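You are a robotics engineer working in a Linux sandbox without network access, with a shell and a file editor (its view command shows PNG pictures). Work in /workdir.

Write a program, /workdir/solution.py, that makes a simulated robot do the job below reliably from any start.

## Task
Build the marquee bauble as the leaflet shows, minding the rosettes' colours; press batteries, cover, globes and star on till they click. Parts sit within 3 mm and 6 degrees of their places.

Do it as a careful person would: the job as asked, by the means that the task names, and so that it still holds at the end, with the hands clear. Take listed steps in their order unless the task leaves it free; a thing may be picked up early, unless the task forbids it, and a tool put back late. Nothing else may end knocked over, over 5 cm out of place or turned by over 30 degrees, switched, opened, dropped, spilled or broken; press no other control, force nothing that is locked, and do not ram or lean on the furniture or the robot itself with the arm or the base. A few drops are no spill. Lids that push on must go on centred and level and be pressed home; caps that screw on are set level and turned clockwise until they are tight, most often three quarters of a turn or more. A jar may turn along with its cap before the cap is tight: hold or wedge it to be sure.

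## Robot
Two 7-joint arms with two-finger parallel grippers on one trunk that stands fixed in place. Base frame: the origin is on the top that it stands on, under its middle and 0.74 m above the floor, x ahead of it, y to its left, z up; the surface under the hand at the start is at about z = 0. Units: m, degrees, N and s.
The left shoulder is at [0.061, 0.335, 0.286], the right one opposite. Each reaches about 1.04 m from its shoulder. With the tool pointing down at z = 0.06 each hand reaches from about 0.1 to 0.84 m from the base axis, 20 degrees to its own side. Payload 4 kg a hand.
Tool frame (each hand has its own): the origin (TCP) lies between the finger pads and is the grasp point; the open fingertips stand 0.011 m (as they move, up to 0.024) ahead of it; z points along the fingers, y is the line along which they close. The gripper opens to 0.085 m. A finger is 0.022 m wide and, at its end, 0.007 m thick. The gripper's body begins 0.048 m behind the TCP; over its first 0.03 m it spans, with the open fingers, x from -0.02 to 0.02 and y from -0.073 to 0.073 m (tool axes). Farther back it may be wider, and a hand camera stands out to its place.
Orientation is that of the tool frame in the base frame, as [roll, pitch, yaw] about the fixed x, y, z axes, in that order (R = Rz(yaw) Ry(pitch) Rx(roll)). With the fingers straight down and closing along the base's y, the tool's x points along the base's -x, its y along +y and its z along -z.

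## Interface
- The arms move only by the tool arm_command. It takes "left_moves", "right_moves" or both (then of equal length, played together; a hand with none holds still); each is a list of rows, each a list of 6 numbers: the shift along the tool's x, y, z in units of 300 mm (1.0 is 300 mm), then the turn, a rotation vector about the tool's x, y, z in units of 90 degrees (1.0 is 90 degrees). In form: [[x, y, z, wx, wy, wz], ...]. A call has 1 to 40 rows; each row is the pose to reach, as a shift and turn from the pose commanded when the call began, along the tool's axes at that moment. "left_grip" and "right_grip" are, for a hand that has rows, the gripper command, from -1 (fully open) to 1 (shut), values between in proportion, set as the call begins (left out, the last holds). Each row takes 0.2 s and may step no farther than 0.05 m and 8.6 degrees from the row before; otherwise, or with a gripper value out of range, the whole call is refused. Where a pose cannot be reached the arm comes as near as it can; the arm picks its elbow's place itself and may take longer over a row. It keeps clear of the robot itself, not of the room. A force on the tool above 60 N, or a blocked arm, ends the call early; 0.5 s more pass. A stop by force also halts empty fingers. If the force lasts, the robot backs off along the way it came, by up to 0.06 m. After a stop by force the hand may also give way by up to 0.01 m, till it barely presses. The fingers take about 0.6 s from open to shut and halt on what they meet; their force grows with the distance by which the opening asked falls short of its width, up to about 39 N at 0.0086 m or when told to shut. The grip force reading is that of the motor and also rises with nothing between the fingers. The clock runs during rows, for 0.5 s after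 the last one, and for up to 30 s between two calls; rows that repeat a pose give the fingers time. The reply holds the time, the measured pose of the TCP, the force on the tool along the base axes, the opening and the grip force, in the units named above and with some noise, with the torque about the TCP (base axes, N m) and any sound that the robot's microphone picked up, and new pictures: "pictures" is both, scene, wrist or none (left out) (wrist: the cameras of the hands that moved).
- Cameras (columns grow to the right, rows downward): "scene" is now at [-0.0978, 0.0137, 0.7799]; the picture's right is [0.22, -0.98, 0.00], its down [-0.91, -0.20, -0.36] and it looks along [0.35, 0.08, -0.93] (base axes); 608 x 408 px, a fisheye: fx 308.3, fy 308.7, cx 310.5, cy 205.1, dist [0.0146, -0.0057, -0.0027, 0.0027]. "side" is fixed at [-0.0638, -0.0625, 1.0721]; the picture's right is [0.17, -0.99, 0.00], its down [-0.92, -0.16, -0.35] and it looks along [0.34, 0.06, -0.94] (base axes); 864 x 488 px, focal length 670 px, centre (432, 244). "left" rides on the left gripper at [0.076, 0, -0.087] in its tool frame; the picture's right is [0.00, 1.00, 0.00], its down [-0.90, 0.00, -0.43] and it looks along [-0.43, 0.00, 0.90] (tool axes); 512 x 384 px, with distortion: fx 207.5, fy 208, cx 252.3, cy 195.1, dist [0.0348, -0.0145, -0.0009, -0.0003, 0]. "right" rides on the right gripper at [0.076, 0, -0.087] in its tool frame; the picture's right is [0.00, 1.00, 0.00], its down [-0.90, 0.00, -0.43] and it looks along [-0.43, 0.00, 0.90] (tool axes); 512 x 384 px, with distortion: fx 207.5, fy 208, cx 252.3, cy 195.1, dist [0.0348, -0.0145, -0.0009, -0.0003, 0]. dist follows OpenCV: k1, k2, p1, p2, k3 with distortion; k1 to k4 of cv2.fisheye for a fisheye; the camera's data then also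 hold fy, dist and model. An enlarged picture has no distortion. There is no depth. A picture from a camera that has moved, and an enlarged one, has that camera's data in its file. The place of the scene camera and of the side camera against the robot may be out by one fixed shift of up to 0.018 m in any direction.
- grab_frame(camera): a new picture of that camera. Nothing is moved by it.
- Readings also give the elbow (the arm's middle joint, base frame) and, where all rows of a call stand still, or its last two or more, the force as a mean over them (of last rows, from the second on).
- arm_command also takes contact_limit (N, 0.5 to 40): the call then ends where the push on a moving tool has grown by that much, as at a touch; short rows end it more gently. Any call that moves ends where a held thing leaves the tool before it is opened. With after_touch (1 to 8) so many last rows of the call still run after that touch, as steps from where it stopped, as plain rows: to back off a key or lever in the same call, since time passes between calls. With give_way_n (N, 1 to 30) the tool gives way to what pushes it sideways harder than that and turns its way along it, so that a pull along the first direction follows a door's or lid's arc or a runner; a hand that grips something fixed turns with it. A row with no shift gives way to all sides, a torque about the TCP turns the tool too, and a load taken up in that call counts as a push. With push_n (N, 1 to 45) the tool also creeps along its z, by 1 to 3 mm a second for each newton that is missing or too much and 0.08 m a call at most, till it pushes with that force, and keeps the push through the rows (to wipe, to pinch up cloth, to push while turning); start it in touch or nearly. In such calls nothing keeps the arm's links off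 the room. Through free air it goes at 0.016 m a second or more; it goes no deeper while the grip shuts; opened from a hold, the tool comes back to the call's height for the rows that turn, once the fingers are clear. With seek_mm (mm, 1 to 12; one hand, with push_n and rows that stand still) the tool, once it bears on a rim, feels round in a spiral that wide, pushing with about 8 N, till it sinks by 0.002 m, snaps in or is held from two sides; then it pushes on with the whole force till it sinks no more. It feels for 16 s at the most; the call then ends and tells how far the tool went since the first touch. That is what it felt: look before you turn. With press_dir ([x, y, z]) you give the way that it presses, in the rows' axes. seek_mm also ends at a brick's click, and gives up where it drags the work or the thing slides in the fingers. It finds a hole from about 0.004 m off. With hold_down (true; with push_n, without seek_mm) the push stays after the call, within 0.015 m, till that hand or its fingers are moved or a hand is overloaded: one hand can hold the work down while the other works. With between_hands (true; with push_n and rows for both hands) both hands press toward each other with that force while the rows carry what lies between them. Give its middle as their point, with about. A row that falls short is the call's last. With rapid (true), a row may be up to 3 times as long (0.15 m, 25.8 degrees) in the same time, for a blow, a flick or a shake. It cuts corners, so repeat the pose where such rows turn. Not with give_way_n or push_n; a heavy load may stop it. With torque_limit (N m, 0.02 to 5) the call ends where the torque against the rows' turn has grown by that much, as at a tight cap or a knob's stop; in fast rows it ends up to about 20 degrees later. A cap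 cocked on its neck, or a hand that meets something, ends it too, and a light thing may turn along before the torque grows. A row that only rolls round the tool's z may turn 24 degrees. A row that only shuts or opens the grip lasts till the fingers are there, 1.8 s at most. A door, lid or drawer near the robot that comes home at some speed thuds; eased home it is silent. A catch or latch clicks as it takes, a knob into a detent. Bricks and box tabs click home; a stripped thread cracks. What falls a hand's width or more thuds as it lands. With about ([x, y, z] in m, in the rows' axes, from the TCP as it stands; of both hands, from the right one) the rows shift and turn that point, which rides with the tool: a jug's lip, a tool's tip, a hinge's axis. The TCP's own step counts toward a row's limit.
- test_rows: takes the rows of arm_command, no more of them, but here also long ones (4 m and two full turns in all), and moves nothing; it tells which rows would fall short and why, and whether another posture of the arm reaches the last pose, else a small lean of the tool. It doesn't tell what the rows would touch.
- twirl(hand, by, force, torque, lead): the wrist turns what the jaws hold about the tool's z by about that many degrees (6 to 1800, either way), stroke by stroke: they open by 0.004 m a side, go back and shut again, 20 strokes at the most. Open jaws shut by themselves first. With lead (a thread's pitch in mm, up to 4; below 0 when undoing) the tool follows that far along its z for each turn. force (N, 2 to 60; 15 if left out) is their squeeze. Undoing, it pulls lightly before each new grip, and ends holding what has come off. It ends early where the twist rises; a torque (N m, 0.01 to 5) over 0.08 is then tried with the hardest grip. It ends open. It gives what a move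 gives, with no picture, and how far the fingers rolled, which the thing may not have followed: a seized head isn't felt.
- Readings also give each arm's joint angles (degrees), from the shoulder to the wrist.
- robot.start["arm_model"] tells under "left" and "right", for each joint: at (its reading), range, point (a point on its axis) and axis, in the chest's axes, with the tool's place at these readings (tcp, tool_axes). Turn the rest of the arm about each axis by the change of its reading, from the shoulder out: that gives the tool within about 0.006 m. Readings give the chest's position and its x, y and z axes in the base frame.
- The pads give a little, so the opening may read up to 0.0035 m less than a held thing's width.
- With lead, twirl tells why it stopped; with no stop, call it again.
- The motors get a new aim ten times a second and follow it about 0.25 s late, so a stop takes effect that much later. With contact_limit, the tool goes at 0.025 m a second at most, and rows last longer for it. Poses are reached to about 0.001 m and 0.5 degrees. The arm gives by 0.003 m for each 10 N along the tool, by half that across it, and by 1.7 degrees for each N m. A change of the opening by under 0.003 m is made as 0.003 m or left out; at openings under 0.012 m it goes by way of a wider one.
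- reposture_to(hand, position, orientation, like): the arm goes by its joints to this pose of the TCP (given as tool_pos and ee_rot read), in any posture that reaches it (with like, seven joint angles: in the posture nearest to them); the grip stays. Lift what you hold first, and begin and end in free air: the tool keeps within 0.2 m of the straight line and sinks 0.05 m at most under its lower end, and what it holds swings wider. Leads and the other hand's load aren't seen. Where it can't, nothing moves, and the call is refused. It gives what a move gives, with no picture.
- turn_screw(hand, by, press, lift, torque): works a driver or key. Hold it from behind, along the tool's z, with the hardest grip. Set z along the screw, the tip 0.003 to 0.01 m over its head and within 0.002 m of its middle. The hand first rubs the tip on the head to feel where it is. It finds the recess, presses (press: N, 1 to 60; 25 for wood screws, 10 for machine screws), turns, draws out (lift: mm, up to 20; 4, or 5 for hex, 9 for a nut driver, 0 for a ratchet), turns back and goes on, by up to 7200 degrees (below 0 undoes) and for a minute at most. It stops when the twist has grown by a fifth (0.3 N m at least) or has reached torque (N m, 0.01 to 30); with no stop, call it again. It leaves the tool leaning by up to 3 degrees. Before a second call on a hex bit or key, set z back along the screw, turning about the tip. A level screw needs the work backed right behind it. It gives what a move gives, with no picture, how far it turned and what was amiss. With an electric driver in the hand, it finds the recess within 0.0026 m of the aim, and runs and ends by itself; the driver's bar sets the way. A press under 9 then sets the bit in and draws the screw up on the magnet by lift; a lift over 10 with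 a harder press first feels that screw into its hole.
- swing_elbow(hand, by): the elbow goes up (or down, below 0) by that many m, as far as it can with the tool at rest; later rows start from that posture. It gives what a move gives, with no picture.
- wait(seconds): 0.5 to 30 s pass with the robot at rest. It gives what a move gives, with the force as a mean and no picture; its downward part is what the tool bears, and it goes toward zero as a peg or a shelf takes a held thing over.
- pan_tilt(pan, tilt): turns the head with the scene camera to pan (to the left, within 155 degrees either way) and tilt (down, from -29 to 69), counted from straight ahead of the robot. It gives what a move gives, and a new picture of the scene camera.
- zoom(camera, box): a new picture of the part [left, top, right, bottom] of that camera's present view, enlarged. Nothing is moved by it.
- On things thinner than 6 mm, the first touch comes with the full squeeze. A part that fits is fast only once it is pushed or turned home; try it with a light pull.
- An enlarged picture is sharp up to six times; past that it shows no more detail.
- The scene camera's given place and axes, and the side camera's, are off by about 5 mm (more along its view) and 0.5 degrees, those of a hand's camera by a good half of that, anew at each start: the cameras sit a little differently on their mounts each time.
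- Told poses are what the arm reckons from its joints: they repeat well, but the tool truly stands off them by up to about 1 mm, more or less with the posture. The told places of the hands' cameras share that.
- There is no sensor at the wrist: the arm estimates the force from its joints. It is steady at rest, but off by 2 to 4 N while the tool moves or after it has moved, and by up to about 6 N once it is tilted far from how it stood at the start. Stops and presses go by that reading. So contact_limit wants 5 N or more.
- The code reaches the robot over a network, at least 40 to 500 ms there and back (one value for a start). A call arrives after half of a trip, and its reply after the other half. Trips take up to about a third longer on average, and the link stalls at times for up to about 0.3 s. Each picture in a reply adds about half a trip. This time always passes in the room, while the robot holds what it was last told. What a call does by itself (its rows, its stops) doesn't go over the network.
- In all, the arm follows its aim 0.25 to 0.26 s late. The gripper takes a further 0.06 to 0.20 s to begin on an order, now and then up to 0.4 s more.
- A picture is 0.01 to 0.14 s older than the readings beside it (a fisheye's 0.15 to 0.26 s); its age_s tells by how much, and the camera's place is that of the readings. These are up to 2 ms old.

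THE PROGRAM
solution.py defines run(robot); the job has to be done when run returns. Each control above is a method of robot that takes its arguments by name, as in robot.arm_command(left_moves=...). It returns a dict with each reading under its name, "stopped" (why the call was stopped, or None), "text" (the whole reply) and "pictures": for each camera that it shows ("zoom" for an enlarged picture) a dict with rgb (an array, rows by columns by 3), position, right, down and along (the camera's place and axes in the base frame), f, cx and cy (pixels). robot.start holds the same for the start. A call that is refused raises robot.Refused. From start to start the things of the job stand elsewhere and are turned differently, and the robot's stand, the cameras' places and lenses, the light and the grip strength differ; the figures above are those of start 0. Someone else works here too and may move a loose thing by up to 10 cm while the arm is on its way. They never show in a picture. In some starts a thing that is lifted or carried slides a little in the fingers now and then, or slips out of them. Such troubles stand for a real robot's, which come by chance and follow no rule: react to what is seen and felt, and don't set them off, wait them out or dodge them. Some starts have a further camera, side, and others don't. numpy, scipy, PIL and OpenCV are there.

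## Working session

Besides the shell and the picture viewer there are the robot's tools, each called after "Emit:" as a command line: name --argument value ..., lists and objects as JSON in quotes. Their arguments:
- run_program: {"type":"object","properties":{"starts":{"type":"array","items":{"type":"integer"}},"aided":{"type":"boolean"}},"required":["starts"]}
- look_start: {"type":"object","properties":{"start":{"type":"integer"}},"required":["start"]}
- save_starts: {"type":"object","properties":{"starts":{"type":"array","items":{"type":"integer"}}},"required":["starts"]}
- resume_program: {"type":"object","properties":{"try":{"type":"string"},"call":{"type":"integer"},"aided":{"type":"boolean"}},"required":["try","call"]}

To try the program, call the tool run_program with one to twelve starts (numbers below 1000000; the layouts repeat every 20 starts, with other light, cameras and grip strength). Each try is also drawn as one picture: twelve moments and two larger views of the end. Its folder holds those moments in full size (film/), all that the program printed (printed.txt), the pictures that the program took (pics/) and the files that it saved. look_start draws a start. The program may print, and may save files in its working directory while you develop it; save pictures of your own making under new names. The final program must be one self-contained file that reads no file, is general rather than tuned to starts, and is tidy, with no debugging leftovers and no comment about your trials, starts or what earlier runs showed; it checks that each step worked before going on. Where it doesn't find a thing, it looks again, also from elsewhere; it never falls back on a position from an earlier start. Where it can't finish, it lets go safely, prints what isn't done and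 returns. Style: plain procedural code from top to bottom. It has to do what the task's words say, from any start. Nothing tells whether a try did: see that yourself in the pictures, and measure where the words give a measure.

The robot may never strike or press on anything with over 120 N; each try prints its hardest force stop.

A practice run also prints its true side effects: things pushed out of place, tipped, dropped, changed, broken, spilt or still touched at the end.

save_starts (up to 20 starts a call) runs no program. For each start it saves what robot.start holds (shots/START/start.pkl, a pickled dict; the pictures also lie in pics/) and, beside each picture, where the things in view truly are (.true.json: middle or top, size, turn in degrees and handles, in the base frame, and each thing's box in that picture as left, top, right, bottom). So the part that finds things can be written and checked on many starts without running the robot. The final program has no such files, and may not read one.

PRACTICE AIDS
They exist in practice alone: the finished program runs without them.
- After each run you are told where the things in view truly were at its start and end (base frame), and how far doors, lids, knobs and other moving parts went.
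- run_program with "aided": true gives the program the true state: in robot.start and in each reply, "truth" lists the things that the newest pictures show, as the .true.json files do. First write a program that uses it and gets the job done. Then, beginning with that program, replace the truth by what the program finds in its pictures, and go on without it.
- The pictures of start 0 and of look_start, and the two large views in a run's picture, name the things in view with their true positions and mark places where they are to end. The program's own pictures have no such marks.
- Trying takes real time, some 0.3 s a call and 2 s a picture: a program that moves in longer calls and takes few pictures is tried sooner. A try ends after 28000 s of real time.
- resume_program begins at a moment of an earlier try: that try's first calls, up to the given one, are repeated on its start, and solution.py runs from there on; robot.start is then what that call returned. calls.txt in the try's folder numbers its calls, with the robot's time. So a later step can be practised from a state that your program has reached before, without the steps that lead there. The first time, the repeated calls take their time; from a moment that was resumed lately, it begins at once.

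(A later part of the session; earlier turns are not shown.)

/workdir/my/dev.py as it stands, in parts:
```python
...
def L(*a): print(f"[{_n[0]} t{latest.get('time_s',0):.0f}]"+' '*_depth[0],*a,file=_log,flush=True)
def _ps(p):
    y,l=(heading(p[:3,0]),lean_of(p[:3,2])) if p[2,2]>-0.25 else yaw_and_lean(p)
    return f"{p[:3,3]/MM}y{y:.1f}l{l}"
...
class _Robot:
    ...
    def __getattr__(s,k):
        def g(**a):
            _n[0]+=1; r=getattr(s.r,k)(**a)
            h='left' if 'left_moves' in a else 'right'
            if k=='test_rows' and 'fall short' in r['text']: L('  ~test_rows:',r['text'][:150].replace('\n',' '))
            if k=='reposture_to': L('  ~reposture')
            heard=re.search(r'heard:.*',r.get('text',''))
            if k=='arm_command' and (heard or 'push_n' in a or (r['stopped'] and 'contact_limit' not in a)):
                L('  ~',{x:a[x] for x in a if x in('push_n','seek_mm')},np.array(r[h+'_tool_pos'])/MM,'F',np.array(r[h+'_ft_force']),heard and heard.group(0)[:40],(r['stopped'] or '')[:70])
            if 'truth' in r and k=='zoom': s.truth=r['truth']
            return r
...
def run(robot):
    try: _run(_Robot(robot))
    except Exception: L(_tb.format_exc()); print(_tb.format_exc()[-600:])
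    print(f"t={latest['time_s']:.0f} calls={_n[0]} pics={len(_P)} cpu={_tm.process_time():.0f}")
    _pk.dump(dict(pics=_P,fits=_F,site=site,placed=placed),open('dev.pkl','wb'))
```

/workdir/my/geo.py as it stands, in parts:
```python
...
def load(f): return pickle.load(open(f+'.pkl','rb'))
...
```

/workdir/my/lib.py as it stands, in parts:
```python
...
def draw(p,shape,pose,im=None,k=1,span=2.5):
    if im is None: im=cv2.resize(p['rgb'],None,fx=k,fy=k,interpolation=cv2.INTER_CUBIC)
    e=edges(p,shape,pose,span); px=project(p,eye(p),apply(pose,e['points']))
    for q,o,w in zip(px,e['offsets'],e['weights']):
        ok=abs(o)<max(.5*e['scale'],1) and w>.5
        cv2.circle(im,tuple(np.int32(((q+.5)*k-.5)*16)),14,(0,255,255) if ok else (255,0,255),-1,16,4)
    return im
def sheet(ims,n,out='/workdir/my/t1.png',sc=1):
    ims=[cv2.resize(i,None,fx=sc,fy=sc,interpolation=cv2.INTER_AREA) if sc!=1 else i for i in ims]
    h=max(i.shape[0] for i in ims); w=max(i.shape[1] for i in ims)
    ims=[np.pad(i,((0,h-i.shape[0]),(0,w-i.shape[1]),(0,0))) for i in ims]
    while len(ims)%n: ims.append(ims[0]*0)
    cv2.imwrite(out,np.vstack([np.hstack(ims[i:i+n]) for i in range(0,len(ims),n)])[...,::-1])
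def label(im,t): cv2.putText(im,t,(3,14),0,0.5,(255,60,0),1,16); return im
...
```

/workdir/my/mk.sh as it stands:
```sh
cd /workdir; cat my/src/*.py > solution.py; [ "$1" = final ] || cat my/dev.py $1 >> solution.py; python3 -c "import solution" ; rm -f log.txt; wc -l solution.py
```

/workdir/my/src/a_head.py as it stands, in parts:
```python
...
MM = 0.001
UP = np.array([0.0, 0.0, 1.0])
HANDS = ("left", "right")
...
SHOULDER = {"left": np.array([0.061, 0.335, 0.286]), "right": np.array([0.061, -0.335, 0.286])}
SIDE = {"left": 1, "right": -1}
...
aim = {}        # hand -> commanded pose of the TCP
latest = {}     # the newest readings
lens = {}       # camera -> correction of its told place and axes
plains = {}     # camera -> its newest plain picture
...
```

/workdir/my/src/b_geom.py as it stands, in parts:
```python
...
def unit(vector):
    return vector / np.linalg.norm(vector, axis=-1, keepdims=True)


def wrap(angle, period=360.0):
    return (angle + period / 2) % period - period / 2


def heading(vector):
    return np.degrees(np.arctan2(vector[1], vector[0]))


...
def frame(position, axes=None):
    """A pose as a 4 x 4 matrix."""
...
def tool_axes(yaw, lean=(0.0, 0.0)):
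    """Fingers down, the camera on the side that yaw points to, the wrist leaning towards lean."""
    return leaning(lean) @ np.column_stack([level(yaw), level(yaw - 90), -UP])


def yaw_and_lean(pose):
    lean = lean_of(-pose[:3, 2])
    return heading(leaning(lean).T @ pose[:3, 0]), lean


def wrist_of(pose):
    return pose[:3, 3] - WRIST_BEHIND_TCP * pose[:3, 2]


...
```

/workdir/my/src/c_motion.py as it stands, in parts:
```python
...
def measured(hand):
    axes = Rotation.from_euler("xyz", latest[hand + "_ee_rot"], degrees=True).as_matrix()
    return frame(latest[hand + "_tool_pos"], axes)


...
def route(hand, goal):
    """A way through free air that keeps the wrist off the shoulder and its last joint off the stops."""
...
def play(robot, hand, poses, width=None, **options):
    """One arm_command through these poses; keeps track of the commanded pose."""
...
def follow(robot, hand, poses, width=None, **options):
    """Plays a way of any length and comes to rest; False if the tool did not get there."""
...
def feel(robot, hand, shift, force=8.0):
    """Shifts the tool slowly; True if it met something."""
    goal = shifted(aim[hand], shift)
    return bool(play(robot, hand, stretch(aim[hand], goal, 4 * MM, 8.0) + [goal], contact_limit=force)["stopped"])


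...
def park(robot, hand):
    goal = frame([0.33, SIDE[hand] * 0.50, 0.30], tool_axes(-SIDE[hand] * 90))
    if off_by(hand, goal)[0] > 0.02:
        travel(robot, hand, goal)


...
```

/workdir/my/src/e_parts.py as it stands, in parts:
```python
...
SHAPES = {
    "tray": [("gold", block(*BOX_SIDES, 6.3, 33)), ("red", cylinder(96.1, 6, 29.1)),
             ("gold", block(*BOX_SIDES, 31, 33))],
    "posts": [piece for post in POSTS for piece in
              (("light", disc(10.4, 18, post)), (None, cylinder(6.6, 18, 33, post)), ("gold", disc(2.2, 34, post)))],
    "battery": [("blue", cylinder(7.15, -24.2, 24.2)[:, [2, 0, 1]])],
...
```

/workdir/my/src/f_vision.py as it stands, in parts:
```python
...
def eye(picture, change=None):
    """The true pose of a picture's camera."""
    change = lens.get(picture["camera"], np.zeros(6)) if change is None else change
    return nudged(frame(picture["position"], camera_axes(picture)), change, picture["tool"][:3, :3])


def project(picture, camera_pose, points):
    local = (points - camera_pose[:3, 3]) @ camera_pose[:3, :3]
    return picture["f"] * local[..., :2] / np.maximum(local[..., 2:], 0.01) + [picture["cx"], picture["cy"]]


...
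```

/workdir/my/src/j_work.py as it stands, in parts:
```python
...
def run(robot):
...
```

```bash
cd /workdir && cut -c1-150 runs/010_start2/log.txt | awk -F'[][ ]' '$2>575 && $2<1000' | grep -v "inspect\|home_in\|set_grip" | head -175
```

```text
[578 t677]   feel  -> False at [ 273.8 -402.6   35.6]y8.3l[5.4 0.7] F[ 0.7 -0.6  0.3] o41.3 q7 -2 
[581 t682]  pick_up  -> True  
[581 t682]  stand_up 
[582 t682]   put_down [ 280.5 -225.2   39.8]y60.0l[-0. -0.]
[585 t687]    feel  -> False at [ 281.  -224.5   38.9]y59.9l[-0.1 -0. ] F[-0.9 -0.1  0.7] o24.8 q7 -8 
[588 t691]  pick_up globe [ 280.6 -225.3   20.6]y-150.7l[-43.2 -74.4] True
[590 t694]   plan_grasp  -> (left,[ 276.  -233.3   37.2]y-120.2l[-14.6 -25.1],0.041)  
[593 t701]   TRAVEL FAILED left [ 258.9 -262.6  125. ]y-120.2l[-14.6 -25.1] at [ 261.4 -261.8  124.3]y-120.5l[-15.1 -23.9] F[-2.5 -0.4 -2.3] o41.6 q7 
[593 t701]  pick_up  -> False  
[593 t701]  pick_up globe [ 247.9 -475.8   19. ]y-30.4l[ 58.5 -55.9] False
[596 t708]   plan_grasp  -> (right,[ 252.8 -480.5   36.7]y-43.7l[ 15.2 -14.5],0.041)  
[598 t711]   refit  -> ([ 248.1 -476.7   18.9]y-90.9l[ 56.8 -53.7],0.914) (pic598) 
[599 t711]   plan_grasp  -> (right,[ 252.2 -480.5   37.1]y-43.4l[ 12.4 -11.7],0.041)  
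[601 t714]   refit  -> ([ 247.6 -476.2   17.2]y-94.1l[ 58.  -55.1],0.936) (pic598,pic601) 
[602 t714]   plan_grasp  -> (right,[ 252.6 -480.9   35. ]y-43.5l[ 15.2 -14.5],0.041)  
[608 t723]   feel  -> False at [ 252.4 -481.4   35. ]y-43.5l[ 15.1 -14.5] F[-0.7 -0.1  0.7] o40.3 q7 3 
[611 t727]  pick_up  -> True  
[611 t727]  stand_up 
[612 t727]   put_down [ 348.9 -263.8   37.7]y72.0l[-18.2 -56.2]
[615 t734]    feel  -> False at [ 349.5 -263.3   36.9]y72.0l[-18.2 -56.1] F[0.9 1.4 0.9] o24.8 q7 111 
[618 t738]  pick_up globe [ 354.6 -247.9   26.9]y60.0l[-0.   0.1] True
[619 t738]   plan_grasp  -> (right,[ 354.5 -247.8   43.9]y105.0l[-0.   0.1],0.041)  
[622 t742]   refit  -> ([ 353.6 -248.2   25.4]y53.3l[0.1 0.6],0.962) (pic622) 
[623 t742]   plan_grasp  -> (right,[ 353.6 -248.    42.4]y98.4l[0.1 0.6],0.041)  
[629 t750]   feel  -> False at [ 354.1 -247.7   42.4]y98.3l[0.1 0.4] F[ 0.8 -1.4  0.3] o42.7 q7 45 
[632 t754]  pick_up  -> True  
[632 t754]  set_in globe [52. 30. 49.]y0.0l[0. 0.]
[635 t756]   sight_seat  -> [ 349.3 -115.1    2.2]y-0.3l[-0.1 -0. ] q1.00 pic[635] 
[638 t759]   sight_held  -> True q0.78 pic[638] in [ 0.3 -0.8 17.3] now [400.5 -84.9  64.2]y74.5l[0.1 0. ] 
[641 t763]   feel  -> True at [402.5 -85.2  64.3]y120.0l[-0.5 -0.2] F[ 1.  -0.6  2.7] o25.9 q7 52 
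[643 t766]   press right [401.8 -85.3  60.5]
[650 t774]    feel  -> True at [401.9 -85.4  84.6]y120.0l[-0.1  0.3] F[ 1.2 -0.5  1.8] o0.0 q7 54 
[651 t774]      ~ {'push_n': 12} [402.  -85.4  84.3] F [ 0.7 -0.6 11.6] None 
[652 t776]      ~ {'push_n': 20} [402.8 -84.   83.7] F [ 0.5 -1.2 19.4] None 
[653 t778]      ~ {'push_n': 28} [403.  -83.8  82.9] F [-1.1 -1.6 28.1] heard: snap 
[655 t782]   press  -> True  
[655 t782]  set_in  -> True  
[655 t782] build_in  -> True  
[655 t782] build_in globe [ 52. -30.  49.]y0.0l[0. 0.]
[655 t782]  pick_up globe [ 256.4 -273.9   19.2]y19.4l[69.5 11.6] False
[656 t782]   plan_grasp  -> (right,[ 262.4 -272.9   35.1]y9.5l[20.7  3.5],0.041)  
[658 t786]   refit  -> ([ 254.5 -268.3   18.6]y17.5l[77.2 15.2],0.956) (pic658) 
[658 t786]   refit  -> ([ 281.6 -222.1   18.6]y-139.3l[-40.5 -69.9],1) (pic658) 
[658 t786]   refit  -> ([ 211.2 -308.2   13.4]y-125.7l[-34.5 -56.5],0.918) (pic658) 
[659 t786]   plan_grasp  -> (right,[ 259.4 -267.4   34.8]y11.1l[16.7  3.3],0.041)  
[661 t790]   refit  -> ([ 254.1 -268.4   17.6]y15.4l[78.4 15.2],0.941) (pic658,pic661) 
[662 t790]   plan_grasp  -> (right,[ 262.  -266.9   34.8]y11.0l[24.5  4.8],0.041)  
[668 t799]   feel  -> False at [ 262.6 -267.3   34.3]y11.0l[24.2  4.9] F[-0.2 -3.7  0.7] o41.3 q7 -13 
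[671 t802]  pick_up  -> True  
[671 t802]  stand_up 
[672 t802]   put_down [ 341.9 -260.7   39. ]y74.1l[-15.3 -53. ]
[675 t809]    feel  -> False at [ 341.8 -260.5   38.3]y74.1l[-15.7 -52.9] F[1.  2.  2.4] o24.8 q7 80 
[678 t812]  pick_up globe [ 346.  -246.1   26.9]y74.8l[-0.4  0.1] True
[679 t812]   plan_grasp  -> (right,[ 345.9 -246.1   43.9]y104.8l[-0.4  0.1],0.041)  
[682 t816]   refit  -> ([ 344.6 -246.2   25.5]y73.0l[0.1 0.6],0.948) (pic682) 
[683 t816]   plan_grasp  -> (right,[ 344.6 -246.    42.5]y73.0l[0.1 0.6],0.041)  
[686 t820]   refit  -> ([ 344.6 -246.2   25.2]y73.6l[-0.1  0.4],0.942) (pic682,pic686) 
[687 t820]   plan_grasp  -> (right,[ 344.6 -246.1   42.2]y73.6l[-0.1  0.4],0.041)  
[691 t826]   feel  -> False at [ 344.7 -246.3   42.2]y73.5l[-0.3  0.4] F[ 1.4 -0.3  0.9] o42.7 q7 3 
[694 t830]  pick_up  -> True  
[694 t830]  set_in globe [ 52. -30.  49.]y0.0l[0. 0.]
[697 t832]   sight_seat  -> [ 349.7 -114.6    2.2]y-0.3l[-0.1 -0. ] q1.00 pic[697] 
[700 t835]   sight_held  -> True q0.88 pic[700] in [ 0.9 -1.  17.4] now [ 400.3 -144.6   64.1]y73.4l[-0.4 -0. ] 
[705 t841]   feel  -> True at [ 402.1 -145.5   69.4]y75.7l[-0.6  0.1] F[1.  1.2 1.8] o24.8 q7 6 
[707 t843]   press right [ 401.5 -144.4   65.5]
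[714 t852]    feel  -> True at [ 401.6 -144.3   84.7]y75.8l[0.2 0. ] F[ 0.2 -1.3  1.9] o0.0 q7 9 
[715 t852]      ~ {'push_n': 12} [ 402.2 -144.2   84.4] F [-0.2 -1.2 13.2] None 
[716 t854]      ~ {'push_n': 20} [ 403.6 -144.1   83.5] F [ 1.2 -0.7 19.6] None 
[717 t856]      ~ {'push_n': 28} [ 404. -144.   83.] F [ 0.7 -1.9 27. ] heard: snap 
[719 t860]   press  -> True  
[719 t860]  set_in  -> True  
[719 t860] build_in  -> True  
[719 t860] build_in globe [  0. -60.  49.]y0.0l[0. 0.]
[719 t860]  pick_up globe [ 281.6 -222.1   18.6]y-139.3l[-40.5 -69.9] False
[721 t863]   plan_grasp  -> (left,[ 278.2 -228.    36.3]y-120.1l[-10.5 -18.2],0.041)  
[724 t868]   refit  -> ([ 281.1 -223.    21.7]y-125.9l[-40.1 -69.3],1) (pic724) 
[725 t868]   plan_grasp  -> (left,[ 278.1 -228.2   37.5]y-120.0l[-10.5 -18.2],0.041)  
[727 t871]   refit  -> ([ 281.6 -222.4   20. ]y-140.3l[-40.2 -70.2],0.984) (pic724,pic727) 
[728 t871]   plan_grasp  -> (left,[ 277.6 -229.4   37.3]y-119.8l[-12.4 -21.7],0.041)  
[734 t879]   feel  -> False at [ 276.9 -229.7   37.6]y-119.5l[-12.4 -21.9] F[-1.1 -1.7 -2.6] o41.6 q7 30 
[737 t883]  pick_up  -> True  
[737 t883]  stand_up 
[738 t883]   put_down [476.  -17.8  39.4]y-71.4l[-17.4  52.9]
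[741 t890]    feel  -> False at [477.1 -18.2  38.2]y-71.7l[-17.2  53.3] F[-2.5 -0.1 -1.4] o24.8 q7 10 
[744 t894]  pick_up globe [482.  -33.4  27. ]y-75.3l[0.  0.3] True
[745 t894]   plan_grasp  -> (left,[482.1 -33.3  44. ]y-60.3l[0.  0.3],0.041)  
[748 t900]   refit  -> ([482.1 -34.8  28.2]y-79.3l[-0. -0.],0.949) (pic748) 
[749 t900]     ~test_rows: left hand would fall short: row 5, 6, 7, 8, 9, 10 (row 5: joint 7 at its end (1 is at the shoulder); short by 0.001 m and 1
[750 t900]     ~test_rows: left hand would fall short: row 5, 6, 7, 8, 9 (row 5: joint 7 at its end (1 is at the shoulder); short by 0.002 m and 10.0 
[751 t900]     ~test_rows: left hand would fall short: row 5, 6, 7, 8 (row 5: joint 7 at its end (1 is at the shoulder); short by 0.001 m and 10.0 deg
[752 t900]   plan_grasp  -> (left,[482.1 -34.8  45.2]y-4.3l[-0. -0.],0.041)  
[755 t904]   refit  -> ([482.1 -34.8  27.7]y-81.5l[-0.6 -0.2],0.974) (pic748,pic755) 
[756 t904]     ~test_rows: left hand would fall short: row 1, 2, 3, 4, 5, 6 (row 1: joint 7 at its end (1 is at the shoulder); short by 0.001 m and 8.
[757 t904]     ~test_rows: left hand would fall short: row 1, 2, 3, 4, 5 (row 1: joint 6, 7 at its end (1 is at the shoulder); short by 0.003 m and 9.
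[758 t904]     ~test_rows: left hand would fall short: row 1, 2, 3, 4 (row 1: joint 7 at its end (1 is at the shoulder); short by 0.002 m and 8.0 degr
[759 t904]   plan_grasp  -> (left,[481.9 -34.8  44.7]y-6.5l[-0.6 -0.2],0.041)  
[765 t913]   feel  -> False at [482.7 -35.   44.6]y-6.4l[-0.5 -0.3] F[-2.3 -1.6 -0.2] o42.7 q7 -171 
[768 t917]  pick_up  -> True  
[768 t917]  set_in globe [  0. -60.  49.]y0.0l[0. 0.]
[769 t917]     ~test_rows: left hand would fall short: row 1, 2, 3, 4, 5 (row 1: joint 7 at its end (1 is at the shoulder); short by 0.023 m and 7.0 d
[770 t917]     ~test_rows: left hand would fall short: row 1, 2, 3, 4, 5 (row 1: joint 7 at its end (1 is at the shoulder); short by 0.018 m and 3.0 d
[771 t917]     ~test_rows: left hand would fall short: row 1, 2, 3, 4, 5 (row 1: joint 7 at its end (1 is at the shoulder); short by 0.007 m and 1.0 d
[772 t917]     ~test_rows: left hand would fall short: row 2, 3, 4, 5 (row 2: joint 7 at its end (1 is at the shoulder); short by 0.032 m and 1.0 degr
[773 t917]     ~test_rows: left hand would fall short: row 3, 4, 5 (row 3: joint 6, 7 at its end (1 is at the shoulder); short by 0.011 m and 0.0 degr
[776 t920]   sight_seat  -> [ 349.6 -115.6    2.2]y-0.3l[-0.1 -0. ] q0.88 pic[776] 
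[779 t923]   sight_held  -> True q0.82 pic[779] in [-0.6 -0.3 16.6] now [ 350.3 -175.3   64.3]y-105.2l[-3.1  3. ] 
[784 t929]   feel  -> True at [ 351.2 -177.6   72.5]y-30.3l[ 3.4 -3.4] F[-1.3 -1.2 -0.6] o26.9 q7 -175 
[787 t932]   sight_seat  -> [ 349.9 -115.7    2.2]y-0.3l[-0.1 -0. ] q0.88 pic[787] 
[790 t935]   sight_held  -> True q0.74 pic[790] in [-0.5 -0.  15.8] now [ 350.4 -175.8   64.8]y-109.6l[-8.2  6.5] 
[793 t939]   feel  -> True at [ 352.8 -177.4   72.6]y-28.3l[ 8.7 -6.2] F[-2.4  1.2 -0.3] o26.9 q7 -175 
[796 t943]   sight_seat  -> [ 349.7 -115.9    2.2]y-0.3l[-0.1 -0. ] q0.76 pic[796] 
[801 t947]   sight_held  -> True q0.72 pic[801] in [-1.1  0.2 16.6] now [ 324.6 -159.3   94.4]y-106.8l[-5.4  3.9] 
[804 t951]   feel  -> False at [ 331.4 -162.    89.7]y-27.2l[12.2 -8.5] F[-2.8 -0.7 -0.5] o26.9 q7 -175 
[805 t953]   put_down [482.7 -35.   44.6]y-6.4l[-0.5 -0.3]
[808 t959]    feel  -> False at [482.6 -36.1  44.3]y-6.5l[-0.5 -0.1] F[-0.9 -0.5  1.9] o26.9 q7 -167 
[811 t963]  set_in  -> False  
[811 t963]  pick_up globe [481.6 -36.1  27.7]y-87.3l[-20.9   5.4] True
[812 t963]     ~test_rows: left hand would fall short: row 2, 3, 4, 5, 6 (row 2: joint 7 at its end (1 is at the shoulder); short by 0.001 m and 5.0 d
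[813 t963]     ~test_rows: left hand would fall short: row 2, 3, 4, 5, 6, 7, 8 (row 2: joint 7 at its end (1 is at the shoulder); short by 0.001 m and
[814 t963]   plan_grasp  -> (left,[475.6 -34.5  43.5]y-41.1l[-20.9   5.4],0.041)  
[817 t967]   refit  -> ([481.7 -34.8  28. ]y-85.5l[-16.5   3.5],0.976) (pic817) 
[818 t967]     ~test_rows: left hand would fall short: row 5, 6, 7, 8, 9 (row 5: joint 7 at its end (1 is at the shoulder); short by 0.005 m and 16.0 
[819 t967]     ~test_rows: left hand would fall short: row 5, 6, 7, 8 (row 5: joint 7 at its end (1 is at the shoulder); short by 0.006 m and 14.0 deg
[820 t967]     ~test_rows: left hand would fall short: row 5, 6, 7 (row 5: joint 7 at its end (1 is at the shoulder); short by 0.006 m and 13.0 degree
[821 t967]   plan_grasp  -> (left,[476.9 -33.7  44.2]y5.2l[-16.5   3.5],0.041)  
[824 t971]   refit  -> ([481.9 -34.8  27.5]y-84.0l[-13.3   5.3],0.982) (pic817,pic824) 
[825 t971]     ~test_rows: left hand would fall short: row 1, 2, 3, 4, 5, 6 (row 1: joint 7 at its end (1 is at the shoulder); short by 0.004 m and 8.
[826 t971]     ~test_rows: left hand would fall short: row 1, 2, 3, 4, 5 (row 1: joint 7 at its end (1 is at the shoulder); short by 0.004 m and 8.0 d
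[827 t971]     ~test_rows: left hand would fall short: row 1, 2, 3, 4 (row 1: joint 7 at its end (1 is at the shoulder); short by 0.005 m and 6.0 degr
[828 t971]   plan_grasp  -> (left,[478.  -33.2  43.9]y6.7l[-13.3   5.3],0.041)  
[832 t978]   feel  -> False at [478.  -33.6  44. ]y6.6l[-13.4   5.3] F[-1.2 -2.1 -1.2] o40.3 q7 -171 
[835 t982]  pick_up  -> True  
[835 t982]  set_in globe [  0. -60.  49.]y0.0l[0. 0.]
[836 t982]     ~test_rows: left hand would fall short: row 1, 2, 3, 4, 5 (row 1: joint 7 at its end (1 is at the shoulder); short by 0.041 m and 9.0 d
[837 t982]     ~test_rows: left hand would fall short: row 1, 2, 3, 4, 5 (row 1: joint 7 at its end (1 is at the shoulder); short by 0.04 m and 6.0 de
[838 t982]     ~test_rows: left hand would fall short: row 1, 2, 3, 4, 5 (row 1: joint 7 at its end (1 is at the shoulder); short by 0.036 m and 3.0 d
[839 t982]     ~test_rows: left hand would fall short: row 1, 2, 3, 4, 5 (row 1: joint 7 at its end (1 is at the shoulder); short by 0.026 m and 2.0 d
[840 t982]     ~test_rows: left hand would fall short: row 2, 3, 4, 5 (row 2: joint 7 at its end (1 is at the shoulder); short by 0.012 m and 1.0 degr
[843 t985]   sight_seat  -> [ 349.8 -115.7    2.2]y-0.3l[-0.1 -0. ] q0.88 pic[843] 
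[846 t988]   sight_held  -> True q0.73 pic[846] in [ 0.2 -0.2 16.3] now [ 349.7 -175.4   64.4]y-119.9l[-6.8  2.6] 
[851 t994]   feel  -> True at [ 351.3 -176.5   74. ]y-30.2l[ 6.2 -2.6] F[-1.6 -0.6 -1.1] o26.2 q7 -170 
[854 t997]   sight_seat  -> [ 350.  -115.7    2.2]y-0.3l[-0.1 -0. ] q0.81 pic[854] 
[857 t1000]   sight_held  -> True q0.82 pic[857] in [ 0.1 -0.3 15.8] now [ 349.8 -175.8   64.2]y-125.3l[ 13.3 -13.6] 
[862 t1007]   feel  -> True at [ 348.  -174.1   70.9]y-26.0l[-8.1 10.3] F[ 0.3 -0.6 -0.2] o26.2 q7 -161 
[865 t1010]   sight_seat  -> [ 349.5 -115.3    2.2]y-0.3l[-0.1 -0. ] q1.00 pic[865] 
[868 t1014]   sight_held  -> True q0.73 pic[868] in [ 0.  -0.3 16.8] now [ 349.4 -175.6   63.5]y-121.3l[ 1.3 -1.7] 
[873 t1020]   feel  -> True at [ 347.  -172.3   65.8]y-25.6l[-9.9 11.9] F[-1.7  1.6  1.3] o26.2 q7 -163 
[875 t1022]   press left [ 350.  -175.5   63.1]
[882 t1031]    feel  -> True at [ 350.3 -175.1   84.5]y-25.6l[0.1 0. ] F[-1.6 -0.5 -0.2] o0.0 q7 -175 
[883 t1031]      ~ {'push_n': 12} [ 350.6 -175.5   84.1] F [-2.7  1.6 11.8] None 
[884 t1033]      ~ {'push_n': 20} [ 351.  -177.    83.4] F [-1.9  0.9 19.3] None 
[885 t1035]      ~ {'push_n': 28} [ 350.9 -177.1   82.8] F [-4.2  2.5 29. ] heard: snap 
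[887 t1039]   press  -> True  
[887 t1039]  set_in  -> True  
[887 t1039] build_in  -> True  
[887 t1039] build_in globe [-52. -30.  49.]y0.0l[0. 0.]
[887 t1039]  pick_up globe [ 211.2 -308.2   13.4]y-125.7l[-34.5 -56.5] False
[887 t1039]   plan_grasp  -> None  cpu4
[887 t1039]  pick_up  -> False  
[887 t1039]  pick_up globe [ 239.7 -328.5   21.6]y-137.7l[-26.2 -74.8] False
[889 t1048]   plan_grasp  -> (right,[ 241.7 -322.7   37.5]y70.7l[ 6.9 19.8],0.041)  
[891 t1050]   refit  -> ([ 210.6 -308.4   13.7]y-145.4l[-39.5 -54.3],0.944) (pic891) 
[891 t1050]   refit  -> ([ 210.5 -308.4   13.6]y-114.0l[-39.4 -54.1],0.945) (pic891) 
[891 t1050]   refit  -> ([ 219.3 -297.5   37.3]y116.0l[-7.6 42.8],0.487) (pic891) 
[893 t1054]     ~test_rows: left hand would fall short: row 10, 11, 12, 13, 14, 15, 16, 17, 18 (row 10: the arm would meet the robot's body; short by 
[894 t1054]     ~test_rows: left hand would fall short: row 10, 11, 12, 13, 14, 15, 16, 17, 18 (row 10: the arm would meet the robot's body; short by 
[895 t1054]     ~test_rows: left hand would fall short: row 10, 11, 12, 13, 14, 15, 16, 17, 18 (row 10: the arm would meet the robot's body; short by 
[896 t1054]     ~test_rows: left hand would fall short: row 10, 11, 12, 13, 14, 15, 16, 17, 18 (row 10: the arm would meet the robot's body; short by 
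[897 t1054]     ~test_rows: left hand would fall short: row 10, 11, 12, 13, 14, 15, 16, 17, 18 (row 10: the arm would meet the robot's body; short by 
[898 t1054]     ~test_rows: left hand would fall short: row 9, 10, 11, 12, 13, 14, 15, 16, 17, 18 (row 9: the arm would meet the robot's body; short b
[899 t1054]     ~test_rows: left hand would fall short: row 10, 11, 12, 13, 14, 15, 16, 17, 18 (row 10: the arm would meet the robot's body; short by 
[900 t1054]     ~test_rows: left hand would fall short: row 10, 11, 12, 13, 14, 15, 16, 17, 18 (row 10: the arm would meet the robot's body; short by 
[900 t1054]   plan_grasp  -> (left,[ 208.3 -311.5   30.2]y-126.1l[ -7.7 -10.5],0.041)  
[903 t1061]     ~reposture
[905 t1068]   refit  -> ([ 210.4 -308.6   13.4]y-169.3l[-48.3 -65.1],0.925) (pic891,pic905) 
```

```bash
cd /workdir && cut -c1-130 runs/010_start2/log.txt | awk -F'[][ ]' '$2>=905' | grep -v "inspect\|home_in\|set_grip\|test_rows\|-> False  \$\|refit" | head -70; python3 - <<E
import pickle,numpy as np
np.set_printoptions(precision=3,suppress=True)
d=pickle.load(open('shots/0/start.pkl','rb'))
m=d['arm_model']['right']
print(m.keys() if isinstance(m,dict) else '')
print(m)
E
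```

```text
[908 t1072]     ~reposture
[909 t1088]   plan_grasp  -> (right,[ 214.1 -303.7   29.3]y53.4l[12.5 16.9],0.041)  
[913 t1092]   plan_grasp  -> (right,[ 214.2 -303.3   28.5]y53.0l[12.6 16.8],0.041)  
[919 t1102]   feel  -> False at [ 214.7 -302.3   30.6]y53.0l[12.5 16.9] F[1.4 0.  6.3] o41.6 q7 -25 
[922 t1106]  pick_up  -> True  
[922 t1106]  stand_up 
[923 t1106]   put_down [ 280.3 -225.7   40.8]y60.0l[-0. -0.]
[926 t1111]    feel  -> False at [ 281.3 -224.7   41.5]y59.8l[-0.1 -0.1] F[0.5 1.5 1. ] o24.8 q7 -14 
[929 t1115]  pick_up globe [ 281.1 -224.9   22.2]y104.1l[-52.5 -89.9] True
[930 t1115]   plan_grasp  -> (right,[ 281.3 -224.6   39.2]y59.7l[0.5 0.9],0.041)  
[935 t1123]   plan_grasp  -> (left,[ 280.9 -223.9   36.9]y-118.1l[ -8. -15.],0.041)  
[940 t1131]   plan_grasp  -> (left,[ 280.3 -225.    36.7]y-118.3l[-10.  -18.5],0.041)  
[946 t1141]   feel  -> False at [ 280.3 -225.    36.7]y-118.2l[-10.2 -18.7] F[ 0.2 -1.8 -2.3] o41.3 q7 52 
[949 t1146]  pick_up  -> True  
[949 t1146]  stand_up 
[950 t1146]   put_down [481.2 -16.5  37.4]y-90.3l[ 0.4 60.2]
[954 t1154]    feel  -> False at [481.5 -16.2  36.5]y-90.2l[ 0.2 60.3] F[-3.9  1.  -1.3] o24.8 q7 161 
[957 t1158]  pick_up globe [481.4 -32.7  27.2]y-89.8l[-0.1  0.1] True
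[958 t1158]   plan_grasp  -> (left,[481.4 -32.7  44.2]y165.2l[-0.1  0.1],0.041)  
[962 t1162]   plan_grasp  -> (left,[481.2 -33.8  44.9]y177.4l[0.2 0.1],0.041)  
[965 t1164]   plan_grasp  -> (left,[481.1 -33.8  45. ]y173.4l[0.2 0. ],0.041)  
[971 t1172]   feel  -> False at [480.3 -33.9  44.4]y173.5l[0.2 0.1] F[-2.5 -0.8 -1.1] o42.7 q7 143 
[974 t1176]  pick_up  -> True  
[974 t1176]  set_in globe [-52. -30.  49.]y0.0l[0. 0.]
[978 t1179]   sight_seat  -> None q0.19 pic[978] 
[978 t1179]   put_down [480.3 -33.9  44.4]y173.5l[0.2 0.1]
[981 t1186]    feel  -> False at [480.4 -33.8  44.8]y173.5l[-0. -0.] F[-1.  -2.1  0.7] o25.5 q7 144 
[984 t1189]  pick_up globe [481.1 -33.9  28.4]y-96.6l[ 0. -0.] True
[985 t1189]   plan_grasp  -> (left,[481.1 -33.9  45.4]y173.4l[ 0. -0.],0.041)  
[988 t1191]   plan_grasp  -> (left,[481.1 -33.1  44.9]y167.8l[ 0.3 -0.1],0.041)  
[994 t1200]   feel  -> False at [481.4 -32.4  44.2]y167.5l[ 0.5 -0.1] F[-0.9  0.3  0.4] o40.3 q7 148 
[997 t1204]  pick_up  -> True  
[997 t1204]  set_in globe [-52. -30.  49.]y0.0l[0. 0.]
[1001 t1206]   sight_seat  -> None q0.27 pic[1001] 
[1001 t1206]   put_down [481.4 -32.4  44.2]y167.5l[ 0.5 -0.1]
[1004 t1212]    feel  -> False at [481.  -32.6  44.2]y167.5l[ 0.3 -0.1] F[-1.4 -0.9  0.5] o25.9 q7 148 
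[1007 t1216]  pick_up globe [480.9 -32.6  27.9]y-102.2l[ 0.1 -0. ] True
[1008 t1216]   plan_grasp  -> (left,[480.9 -32.6  44.9]y167.8l[ 0.1 -0. ],0.041)  
[1011 t1217]   plan_grasp  -> (left,[481.1 -32.3  45. ]y163.4l[ 0.2 -0. ],0.041)  
[1017 t1225]   feel  -> False at [481.1 -32.   44.5]y163.4l[ 0.3 -0.2] F[-0.5  0.4  2. ] o42.7 q7 152 
[1020 t1230]  pick_up  -> True  
[1020 t1230]  set_in globe [-52. -30.  49.]y0.0l[0. 0.]
[1024 t1232]   sight_seat  -> None q0.22 pic[1024] 
[1024 t1232]   put_down [481.1 -32.   44.5]y163.4l[ 0.3 -0.2]
[1027 t1238]    feel  -> False at [481.5 -31.8  44.9]y163.6l[ 0.2 -0.2] F[ 0.4 -1.6  2.4] o26.2 q7 152 
[1030 t1242]  pick_up globe [481.5 -31.8  28.4]y-106.4l[0.1 0. ] True
[1031 t1242]   plan_grasp  -> (left,[481.6 -31.8  45.4]y163.6l[0.1 0. ],0.041)  
[1034 t1244]   plan_grasp  -> (left,[481.6 -31.3  45. ]y172.6l[0.2 0.1],0.041)  
[1040 t1252]   feel  -> False at [481.4 -31.5  45.2]y172.6l[0.2 0.4] F[-0.6 -1.1 -1.5] o39.9 q7 144 
[1043 t1256]  pick_up  -> True  
[1043 t1256]  set_in globe [-52. -30.  49.]y0.0l[0. 0.]
[1047 t1259]   sight_seat  -> None q0.14 pic[1047] 
[1047 t1259]   put_down [481.4 -31.5  45.2]y172.6l[0.2 0.4]
[1050 t1265]    feel  -> False at [481.6 -32.1  45.2]y172.8l[-0.1  0.3] F[-2.1  0.2  4.2] o25.5 q7 144 
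[1053 t1269]  pick_up globe [481.8 -32.1  28. ]y-112.2l[-0.1  0. ] True
[1054 t1269]   plan_grasp  -> (left,[481.8 -32.1  45. ]y172.8l[-0.1  0. ],0.041)  
[1057 t1271]   plan_grasp  -> (left,[482.  -31.4  44.9]y168.5l[0.3 0.1],0.041)  
[1063 t1279]   feel  -> False at [482.  -31.9  44.1]y168.6l[0.4 0.1] F[-1.9 -0.2  0.2] o40.3 q7 148 
[1066 t1283]  pick_up  -> True  
[1066 t1283]  set_in globe [-52. -30.  49.]y0.0l[0. 0.]
[1070 t1286]   sight_seat  -> None q0.20 pic[1070] 
[1070 t1286]   put_down [482.  -31.9  44.1]y168.6l[0.4 0.1]
[1073 t1292]    feel  -> False at [481.9 -32.4  44.4]y168.7l[0.2 0.2] F[-2.4  0.3  0.9] o25.9 q7 148 
[1076 t1296]  pick_up globe [481.8 -32.4  28.2]y-116.4l[0.1 0.1] True
[1077 t1296]   plan_grasp  -> (left,[481.8 -32.4  45.2]y168.6l[0.1 0.1],0.041)  
[1080 t1297]   plan_grasp  -> (left,[481.8 -31.7  44.9]y169.1l[0.2 0. ],0.041)  
[1086 t1306]   feel  -> False at [481.4 -31.7  44.7]y169.2l[0.2 0.3] F[-2.  -0.6  1.3] o40.3 q7 147 
[1089 t1310]  pick_up  -> True  
[1089 t1310]  set_in globe [-52. -30.  49.]y0.0l[0. 0.]
[1093 t1312]   sight_seat  -> None q0.21 pic[1093] 
dict_keys(['at', 'range', 'point', 'axis', 'slides', 'tcp', 'tool_axes'])
{'at': [-37.6, 37.15, -80.64, 88.7, 36.7, 85.35, 135.84], 'range': [[-175.0, 175.0], [-126.0, 126.0], [-175.0, 175.0], [2.0, 145.0], [-175.0, 175.0], [-117.0, 117.0], [-175.0, 175.0]], 'point': [[0.06, -0.33, -0.1283], [0.0567, -0.3343, 0.0], [0.1535, -0.4168, 0.1677], [0.2508, -0.4905, 0.3392], [0.3966, -0.3419, 0.3263], [0.4722, -0.2683, 0.3178], [0.4722, -0.268, 0.1504]], 'axis': [[0.0, 0.0, 1.0], [0.6102, 0.7922, 0.0], [-0.4784, 0.3685, -0.7971], [-0.5238, 0.6088, 0.5958], [-0.7154, -0.6941, 0.0802], [-0.6963, 0.7178, 0.0001], [-0.0006, -0.0006, 1.0]], 'slides': [False, False, False, False, False, False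, False], 'tcp': [0.4723, -0.268, 0.0083], 'tool_axes': [[-1.0, 0.0006, -0.0006], [0.0006, 1.0, 0.0006], [0.0006, 0.0006, -1.0]]}
```

```bash
cd /workdir/my && cat >> lib.py <<'E'
_R={}
def load(run):
    if run not in _R:
        D=pickle.load(open(f'/workdir/runs/{run}/dev.pkl','rb')); D['by']={p['id']:p for p in D['pics']}; _R[run]=D
    return _R[run]
def pic(run,i):
    D=load(run); p=D['by'][i]
    if 'rgb' not in p: p['rgb']=cv2.imdecode(p['jpg'],1)
    lens.clear(); lens.update(p['lens']); return p
def show(run,i,best=True,sc=1):
    p=pic(run,i); im=p['rgb'].copy(); fs=[f for f in load(run)['fits'] if f[0][-1]==i]; t=f'{run[-2:]}:{i}'
    if fs and best:
        f=max(fs,key=lambda f:f[-1]); draw(p,SHAPES[f[1]] if isinstance(f[1],str) else f[1],f[4],im); t+=f' q{f[-1]:.2f}'
    if sc!=1: im=cv2.resize(im,None,fx=sc,fy=sc,interpolation=cv2.INTER_AREA)
    return label(im,t)
E
cat > sh.py <<'E'
from lib import *
# sh.py cols scale run:id,id run:id ...
ims=[show(a.split(':')[0],int(i.rstrip('r')),not i.endswith('r'),float(sys.argv[2])) for a in sys.argv[3:] for i in a.split(':')[1].split(',')]
sheet(ims,int(sys.argv[1]))
E
python3 sh.py 4 0.55 010_start0:15,17 010_start2:978,635,638,779,846,369,326,43,262,104
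```

```text
(no output)
```

View /workdir/my/t1.png

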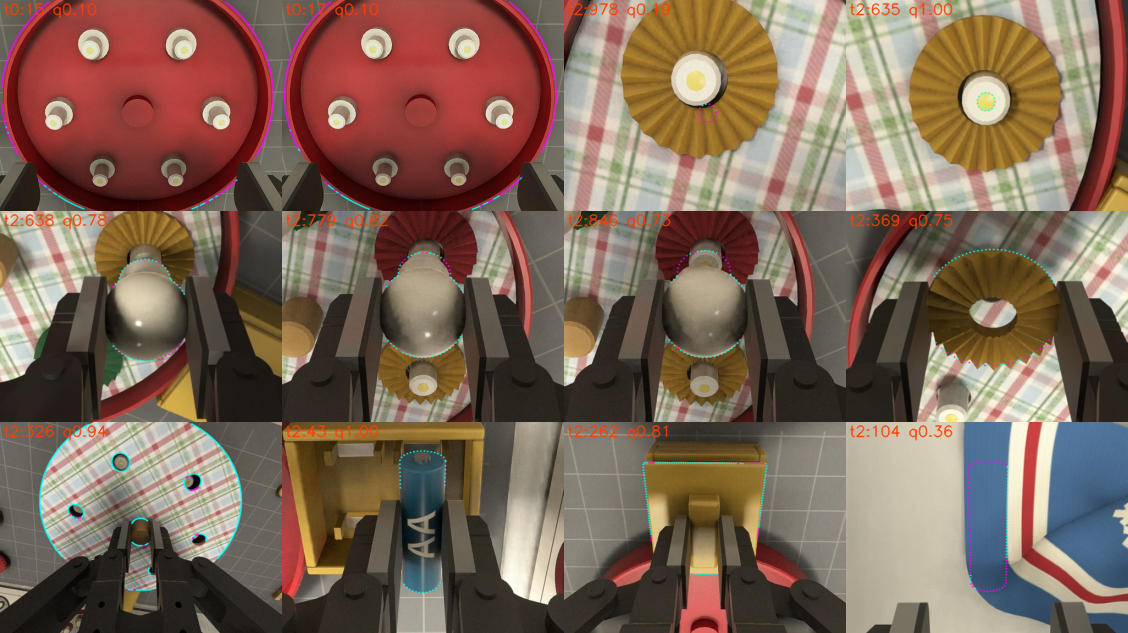

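```bash
cd /workdir/my && python3 - <<'E'
from lib import *
run='010_start2'; D=load(run); ims=[]
for ids,sh,st,sl,pose,q in D['fits']:
    if sh=='battery' and q>.78 and pose[1,3]>-.3 and ids[-1] not in [i for i,_ in ims]:
        p=pic(run,ids[-1]); c=project(p,eye(p),pose[:3,3]); sc=p['f']*.036/np.linalg.norm(pose[:3,3]-p['position'])
        im=cv2.warpAffine(p['rgb'],np.float32([[150/sc,0,150-c[0]*150/sc],[0,150/sc,150-c[1]*150/sc]]),(300,300),flags=cv2.INTER_CUBIC)
        ims.append((ids[-1],label(im,f'{ids[-1]} {p["camera"]} yaw{yaw_and_lean(p["tool"])[0]:.0f} s{sc/36:.1f}')))
sheet([i for _,i in ims],4)
E
grep -n "test_rows" ../runs/010_start2/calls.txt | head -2 | cut -c1-300; grep -c "" ../runs/010_start2/calls.txt; grep "sight_held\|set_in" ../runs/010_start2/log.txt | grep -A1 rosette | grep sight_held | cut -c1-150
```

```text
22:22 56.5 s test_rows
26:26 65.2 s test_rows
1184
[369 t459]   sight_held  -> True q0.75 pic[369] in [-0.1 -0.5 20. ] now [405.3 -84.3  45.5]y30.5l[-2.8  0.4] 
[405 t496]   sight_held  -> True q0.72 pic[405] in [-0.3  0.1 19.7] now [ 404.7 -144.8   45.6]y44.4l[ 1.7 -0.2] 
[432 t525]   sight_held  -> True q0.76 pic[432] in [-0.4  0.7 22. ] now [ 351.7 -175.5   46.1]y-45.1l[-0.6  2.6] 
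[497 t586]   sight_held  -> True q0.76 pic[497] in [ 1.4 -0.8 20.4] now [ 298.9 -142.6   45.7]y45.2l[ 0.8 -0.9] 
[527 t620]   sight_held  -> True q0.75 pic[527] in [ 0.2 -0.7 20.3] now [296.2 -83.7  45.9]y59.0l[-1.2  2.1] 
[557 t653]   sight_held  -> True q0.80 pic[557] in [ 1.1 -0.6 20.6] now [349.  -53.7  45.3]y59.4l[ 0.  -2.8] 
```

View /workdir/my/t1.png

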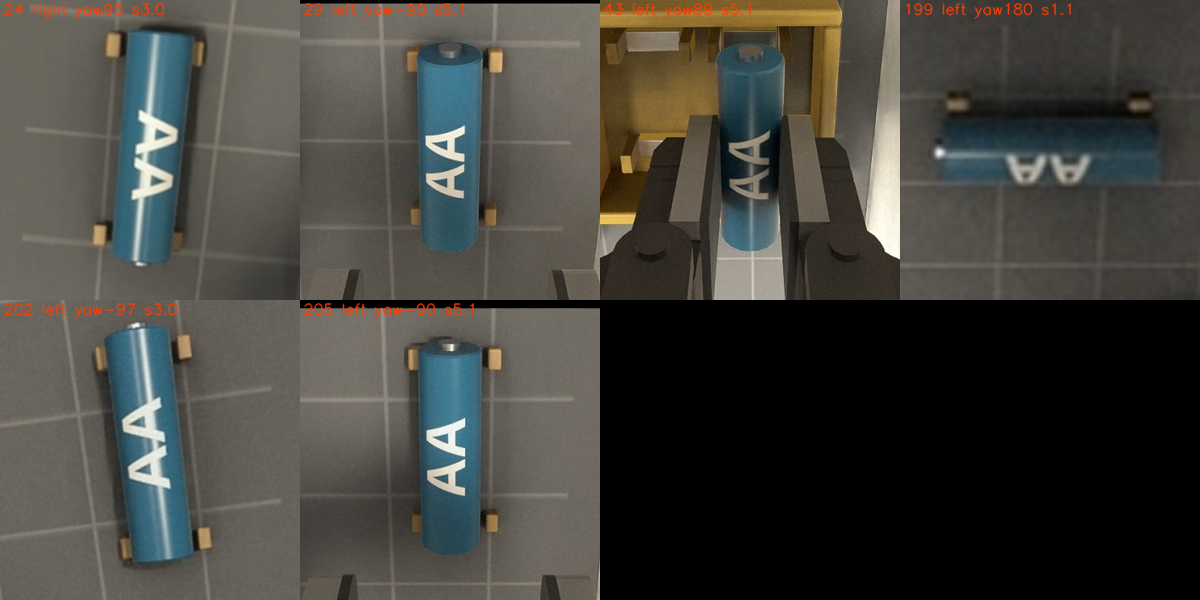

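```bash
cd /workdir/my && cat > t_k.py <<'E'
from lib import *
import re
def wj(hand,pose,phi):
    span=wrist_of(pose)-SHOULDER[hand]; L=np.linalg.norm(span); al=span/L; side=unit(np.cross(UP,al)); up=np.cross(al,side)
    ah=(.4208**2-.3144**2+L*L)/2/L; e=ah*al+np.sqrt(max(.4208**2-ah*ah,0))*(np.cos(np.radians(phi))*up+SIDE[hand]*np.sin(np.radians(phi))*side)
    loc=unit(span-e)@pose[:3,:3]; return np.degrees(np.arccos(loc[2])),-SIDE[hand]*heading(loc)
for l in open('../runs/010_start2/log.txt'):
    m=re.search(r'\[(\d+) .*feel.* at \[(.*?)\]y(.*?)l\[(.*?)\].*q7 (\S+)',l)
    if m and int(m[1])<1000:
        p=np.array(m[2].split(),float)*MM; T=frame(p,tool_axes(float(m[3]),np.array(m[4].split(),float))); q=float(m[5])
        r=[(h,min(range(-60,91,2),key=lambda f:abs(wrap(wj(h,T,f)[1]-q)))) for h in HANDS]
        print(m[1],(p/MM).round(),m[3],m[4],'q7',q,*[f"{h[0]}:phi{f} b{wj(h,T,25)[0]:.0f} e{wrap(wj(h,T,25)[1]-q):.0f}" for h,f in r if abs(wrap(wj(h,T,25)[1]-q))<60])
E
python3 t_k.py | awk 'NR%2==0' | cut -c1-130
```

```text
47 [ 492. -115.   50.] 90.3 -0.1  1.2 q7 -98.0 l:phi-60 b62 e-55
115 [ 206. -587.   77.] 85.6 -0.1  2.3 q7 76.0 r:phi44 b33 e15
137 [ 207. -585.   82.] 85.2 -0.   1.1 q7 79.0 r:phi42 b34 e16
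175 [ 204. -636.   79.] -95.0 -0.3 -8.4 q7 -46.0 l:phi-60 b104 e59 r:phi16 b45 e-12
212 [273. 131.  36.] -90.4 0.  0.5 q7 73.0
236 [ 467. -114.   59.] 90.2 -0.3 -0.  q7 -101.0 l:phi-60 b62 e-55
267 [ 481. -116.   66.] 0.3 1.8 0.4 q7 -39.0 l:phi-10 b65 e-23 r:phi10 b50 e-15
318 [406. 214.  46.] -165.0 0.7 5.1 q7 133.0 l:phi12 b31 e-23 r:phi6 b77 e-9
360 [ 401. -290.   34.] -46.6 -0.1 -1.5 q7 -72.0 l:phi90 b84 e51 r:phi8 b31 e-30
396 [ 400. -365.   33.] -55.1 -1.7  0.2 q7 -69.0 l:phi-60 b93 e59 r:phi6 b31 e-36
423 [ 478. -289.   35.] -34.0 2.8 0.3 q7 -61.0 l:phi-60 b96 e40 r:phi14 b43 e-14
486 [ 476. -439.   34.] 60.6  0.8 -0.1 q7 44.0 r:phi20 b41 e-6
518 [ 478. -365.   35.] 61.5  0.2 -3.3 q7 39.0 r:phi20 b38 e-6
548 [ 401. -439.   34.] 46.3 -0.2  1.3 q7 30.0 r:phi12 b34 e-18
578 [ 274. -403.   36.] 8.3 5.4 0.7 q7 -2.0 r:phi4 b30 e-40
608 [ 252. -481.   35.] -43.5  15.1 -14.5 q7 3.0 l:phi-60 b110 e-35 r:phi-4 b45 e-40
629 [ 354. -248.   42.] 98.3 0.1 0.4 q7 45.0 r:phi12 b31 e-19
650 [402. -85.  85.] 120.0 -0.1  0.3 q7 54.0 r:phi22 b46 e-3
675 [ 342. -260.   38.] 74.1 -15.7 -52.9 q7 80.0
705 [ 402. -146.   69.] 75.7 -0.6  0.1 q7 6.0 r:phi26 b41 e2
734 [ 277. -230.   38.] -119.5 -12.4 -21.9 q7 30.0 l:phi30 b95 e1 r:phi-2 b34 e35
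765 [483. -35.  45.] -6.4 -0.5 -0.3 q7 -171.0
793 [ 353. -177.   73.] -28.3  8.7 -6.2 q7 -175.0
808 [483. -36.  44.] -6.5 -0.5 -0.1 q7 -167.0
851 [ 351. -176.   74.] -30.2  6.2 -2.6 q7 -170.0
873 [ 347. -172.   66.] -25.6 -9.9 11.9 q7 -163.0 r:phi90 b47 e35
919 [ 215. -302.   31.] 53.0 12.5 16.9 q7 -25.0 r:phi16 b39 e-11
946 [ 280. -225.   37.] -118.2 -10.2 -18.7 q7 52.0 l:phi-30 b88 e-23 r:phi16 b27 e18
971 [480. -34.  44.] 173.5 0.2 0.1 q7 143.0 l:phi2 b54 e-20 r:phi-4 b50 e-32
994 [481. -32.  44.] 167.5  0.5 -0.1 q7 148.0 l:phi4 b55 e-19 r:phi-14 b50 e-42
```

```bash
cd /workdir/my && python3 - <<'E'
s=open('dev.py').read()
s=s.replace("            if 'truth' in r and k=='zoom'","""            if 'left_joint angles' in r: _J.append((_n[0],k,a,{x:r[x] for x in r if x not in('pictures','truth','text')}))
            if 'truth' in r and k=='zoom'""").replace("_P=[];","_P=[]; _J=[];").replace("fits=_F,","fits=_F,calls=_J,model=robot.start.get('arm_model'),")
open('dev.py','w').write(s)
E
cat > x_kin.py <<'E'
def _run(robot):
    latest.update(robot.start); plains.update(robot.start["pictures"])
    for hand in HANDS: aim[hand] = measured(hand)
    def rep(h,t): L(t,h,_ps(measured(h)),np.array(latest[h+'_joint angles']),np.array(latest[h+'_elbow'])/MM)
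    for h in HANDS: park(robot,h); rep(h,'park')
    for h,seq in (('left',[(.27,.22,-90,0,0),(.49,-.11,-90,0,0),(.49,-.11,90,0,0),(.27,.13,-90,0,0),(.47,-.11,0,0,0),(.41,.21,-165,0,0),(.35,-.11,-165,0,0),(.28,-.22,-120,-12,-21),(.47,-.02,-71,-17,53),(.48,-.03,-60,0,0),(.35,-.17,-30,0,0),(.14,.2,-147,0,0)]),
                  ('right',[(.4,-.29,-46,0,0),(.4,-.085,-15,0,0),(.25,-.48,-43,15,-14),(.35,-.26,72,-18,-56),(.35,-.25,100,0,0),(.35,-.26,0,-55,0),(.35,-.26,0,0,0),(.35,-.2,-90,0,55),(.35,-.2,-90,0,0),(.3,-.2,180,55,0),(.3,-.2,150,0,0)])):
        for x,y,yaw,a,b in seq:
            g=frame([x,y,.14],tool_axes(yaw,np.array([a,b],float)))
            ok=follow(robot,h,route(h,g),rapid=True); rep(h,f'go {ok}')
        for k in range(2): play(robot,h,[aim[h]]*10); rep(h,'still')
        park(robot,h); rep(h,'park')
        r=robot.swing_elbow(hand=h,by=0.2); latest.update(r); rep(h,'elbow'); L(r['text'][:200])
        play(robot,h,[aim[h]]*10); rep(h,'still')
E
sh mk.sh my/x_kin.py
```

```text
1332 solution.py
```

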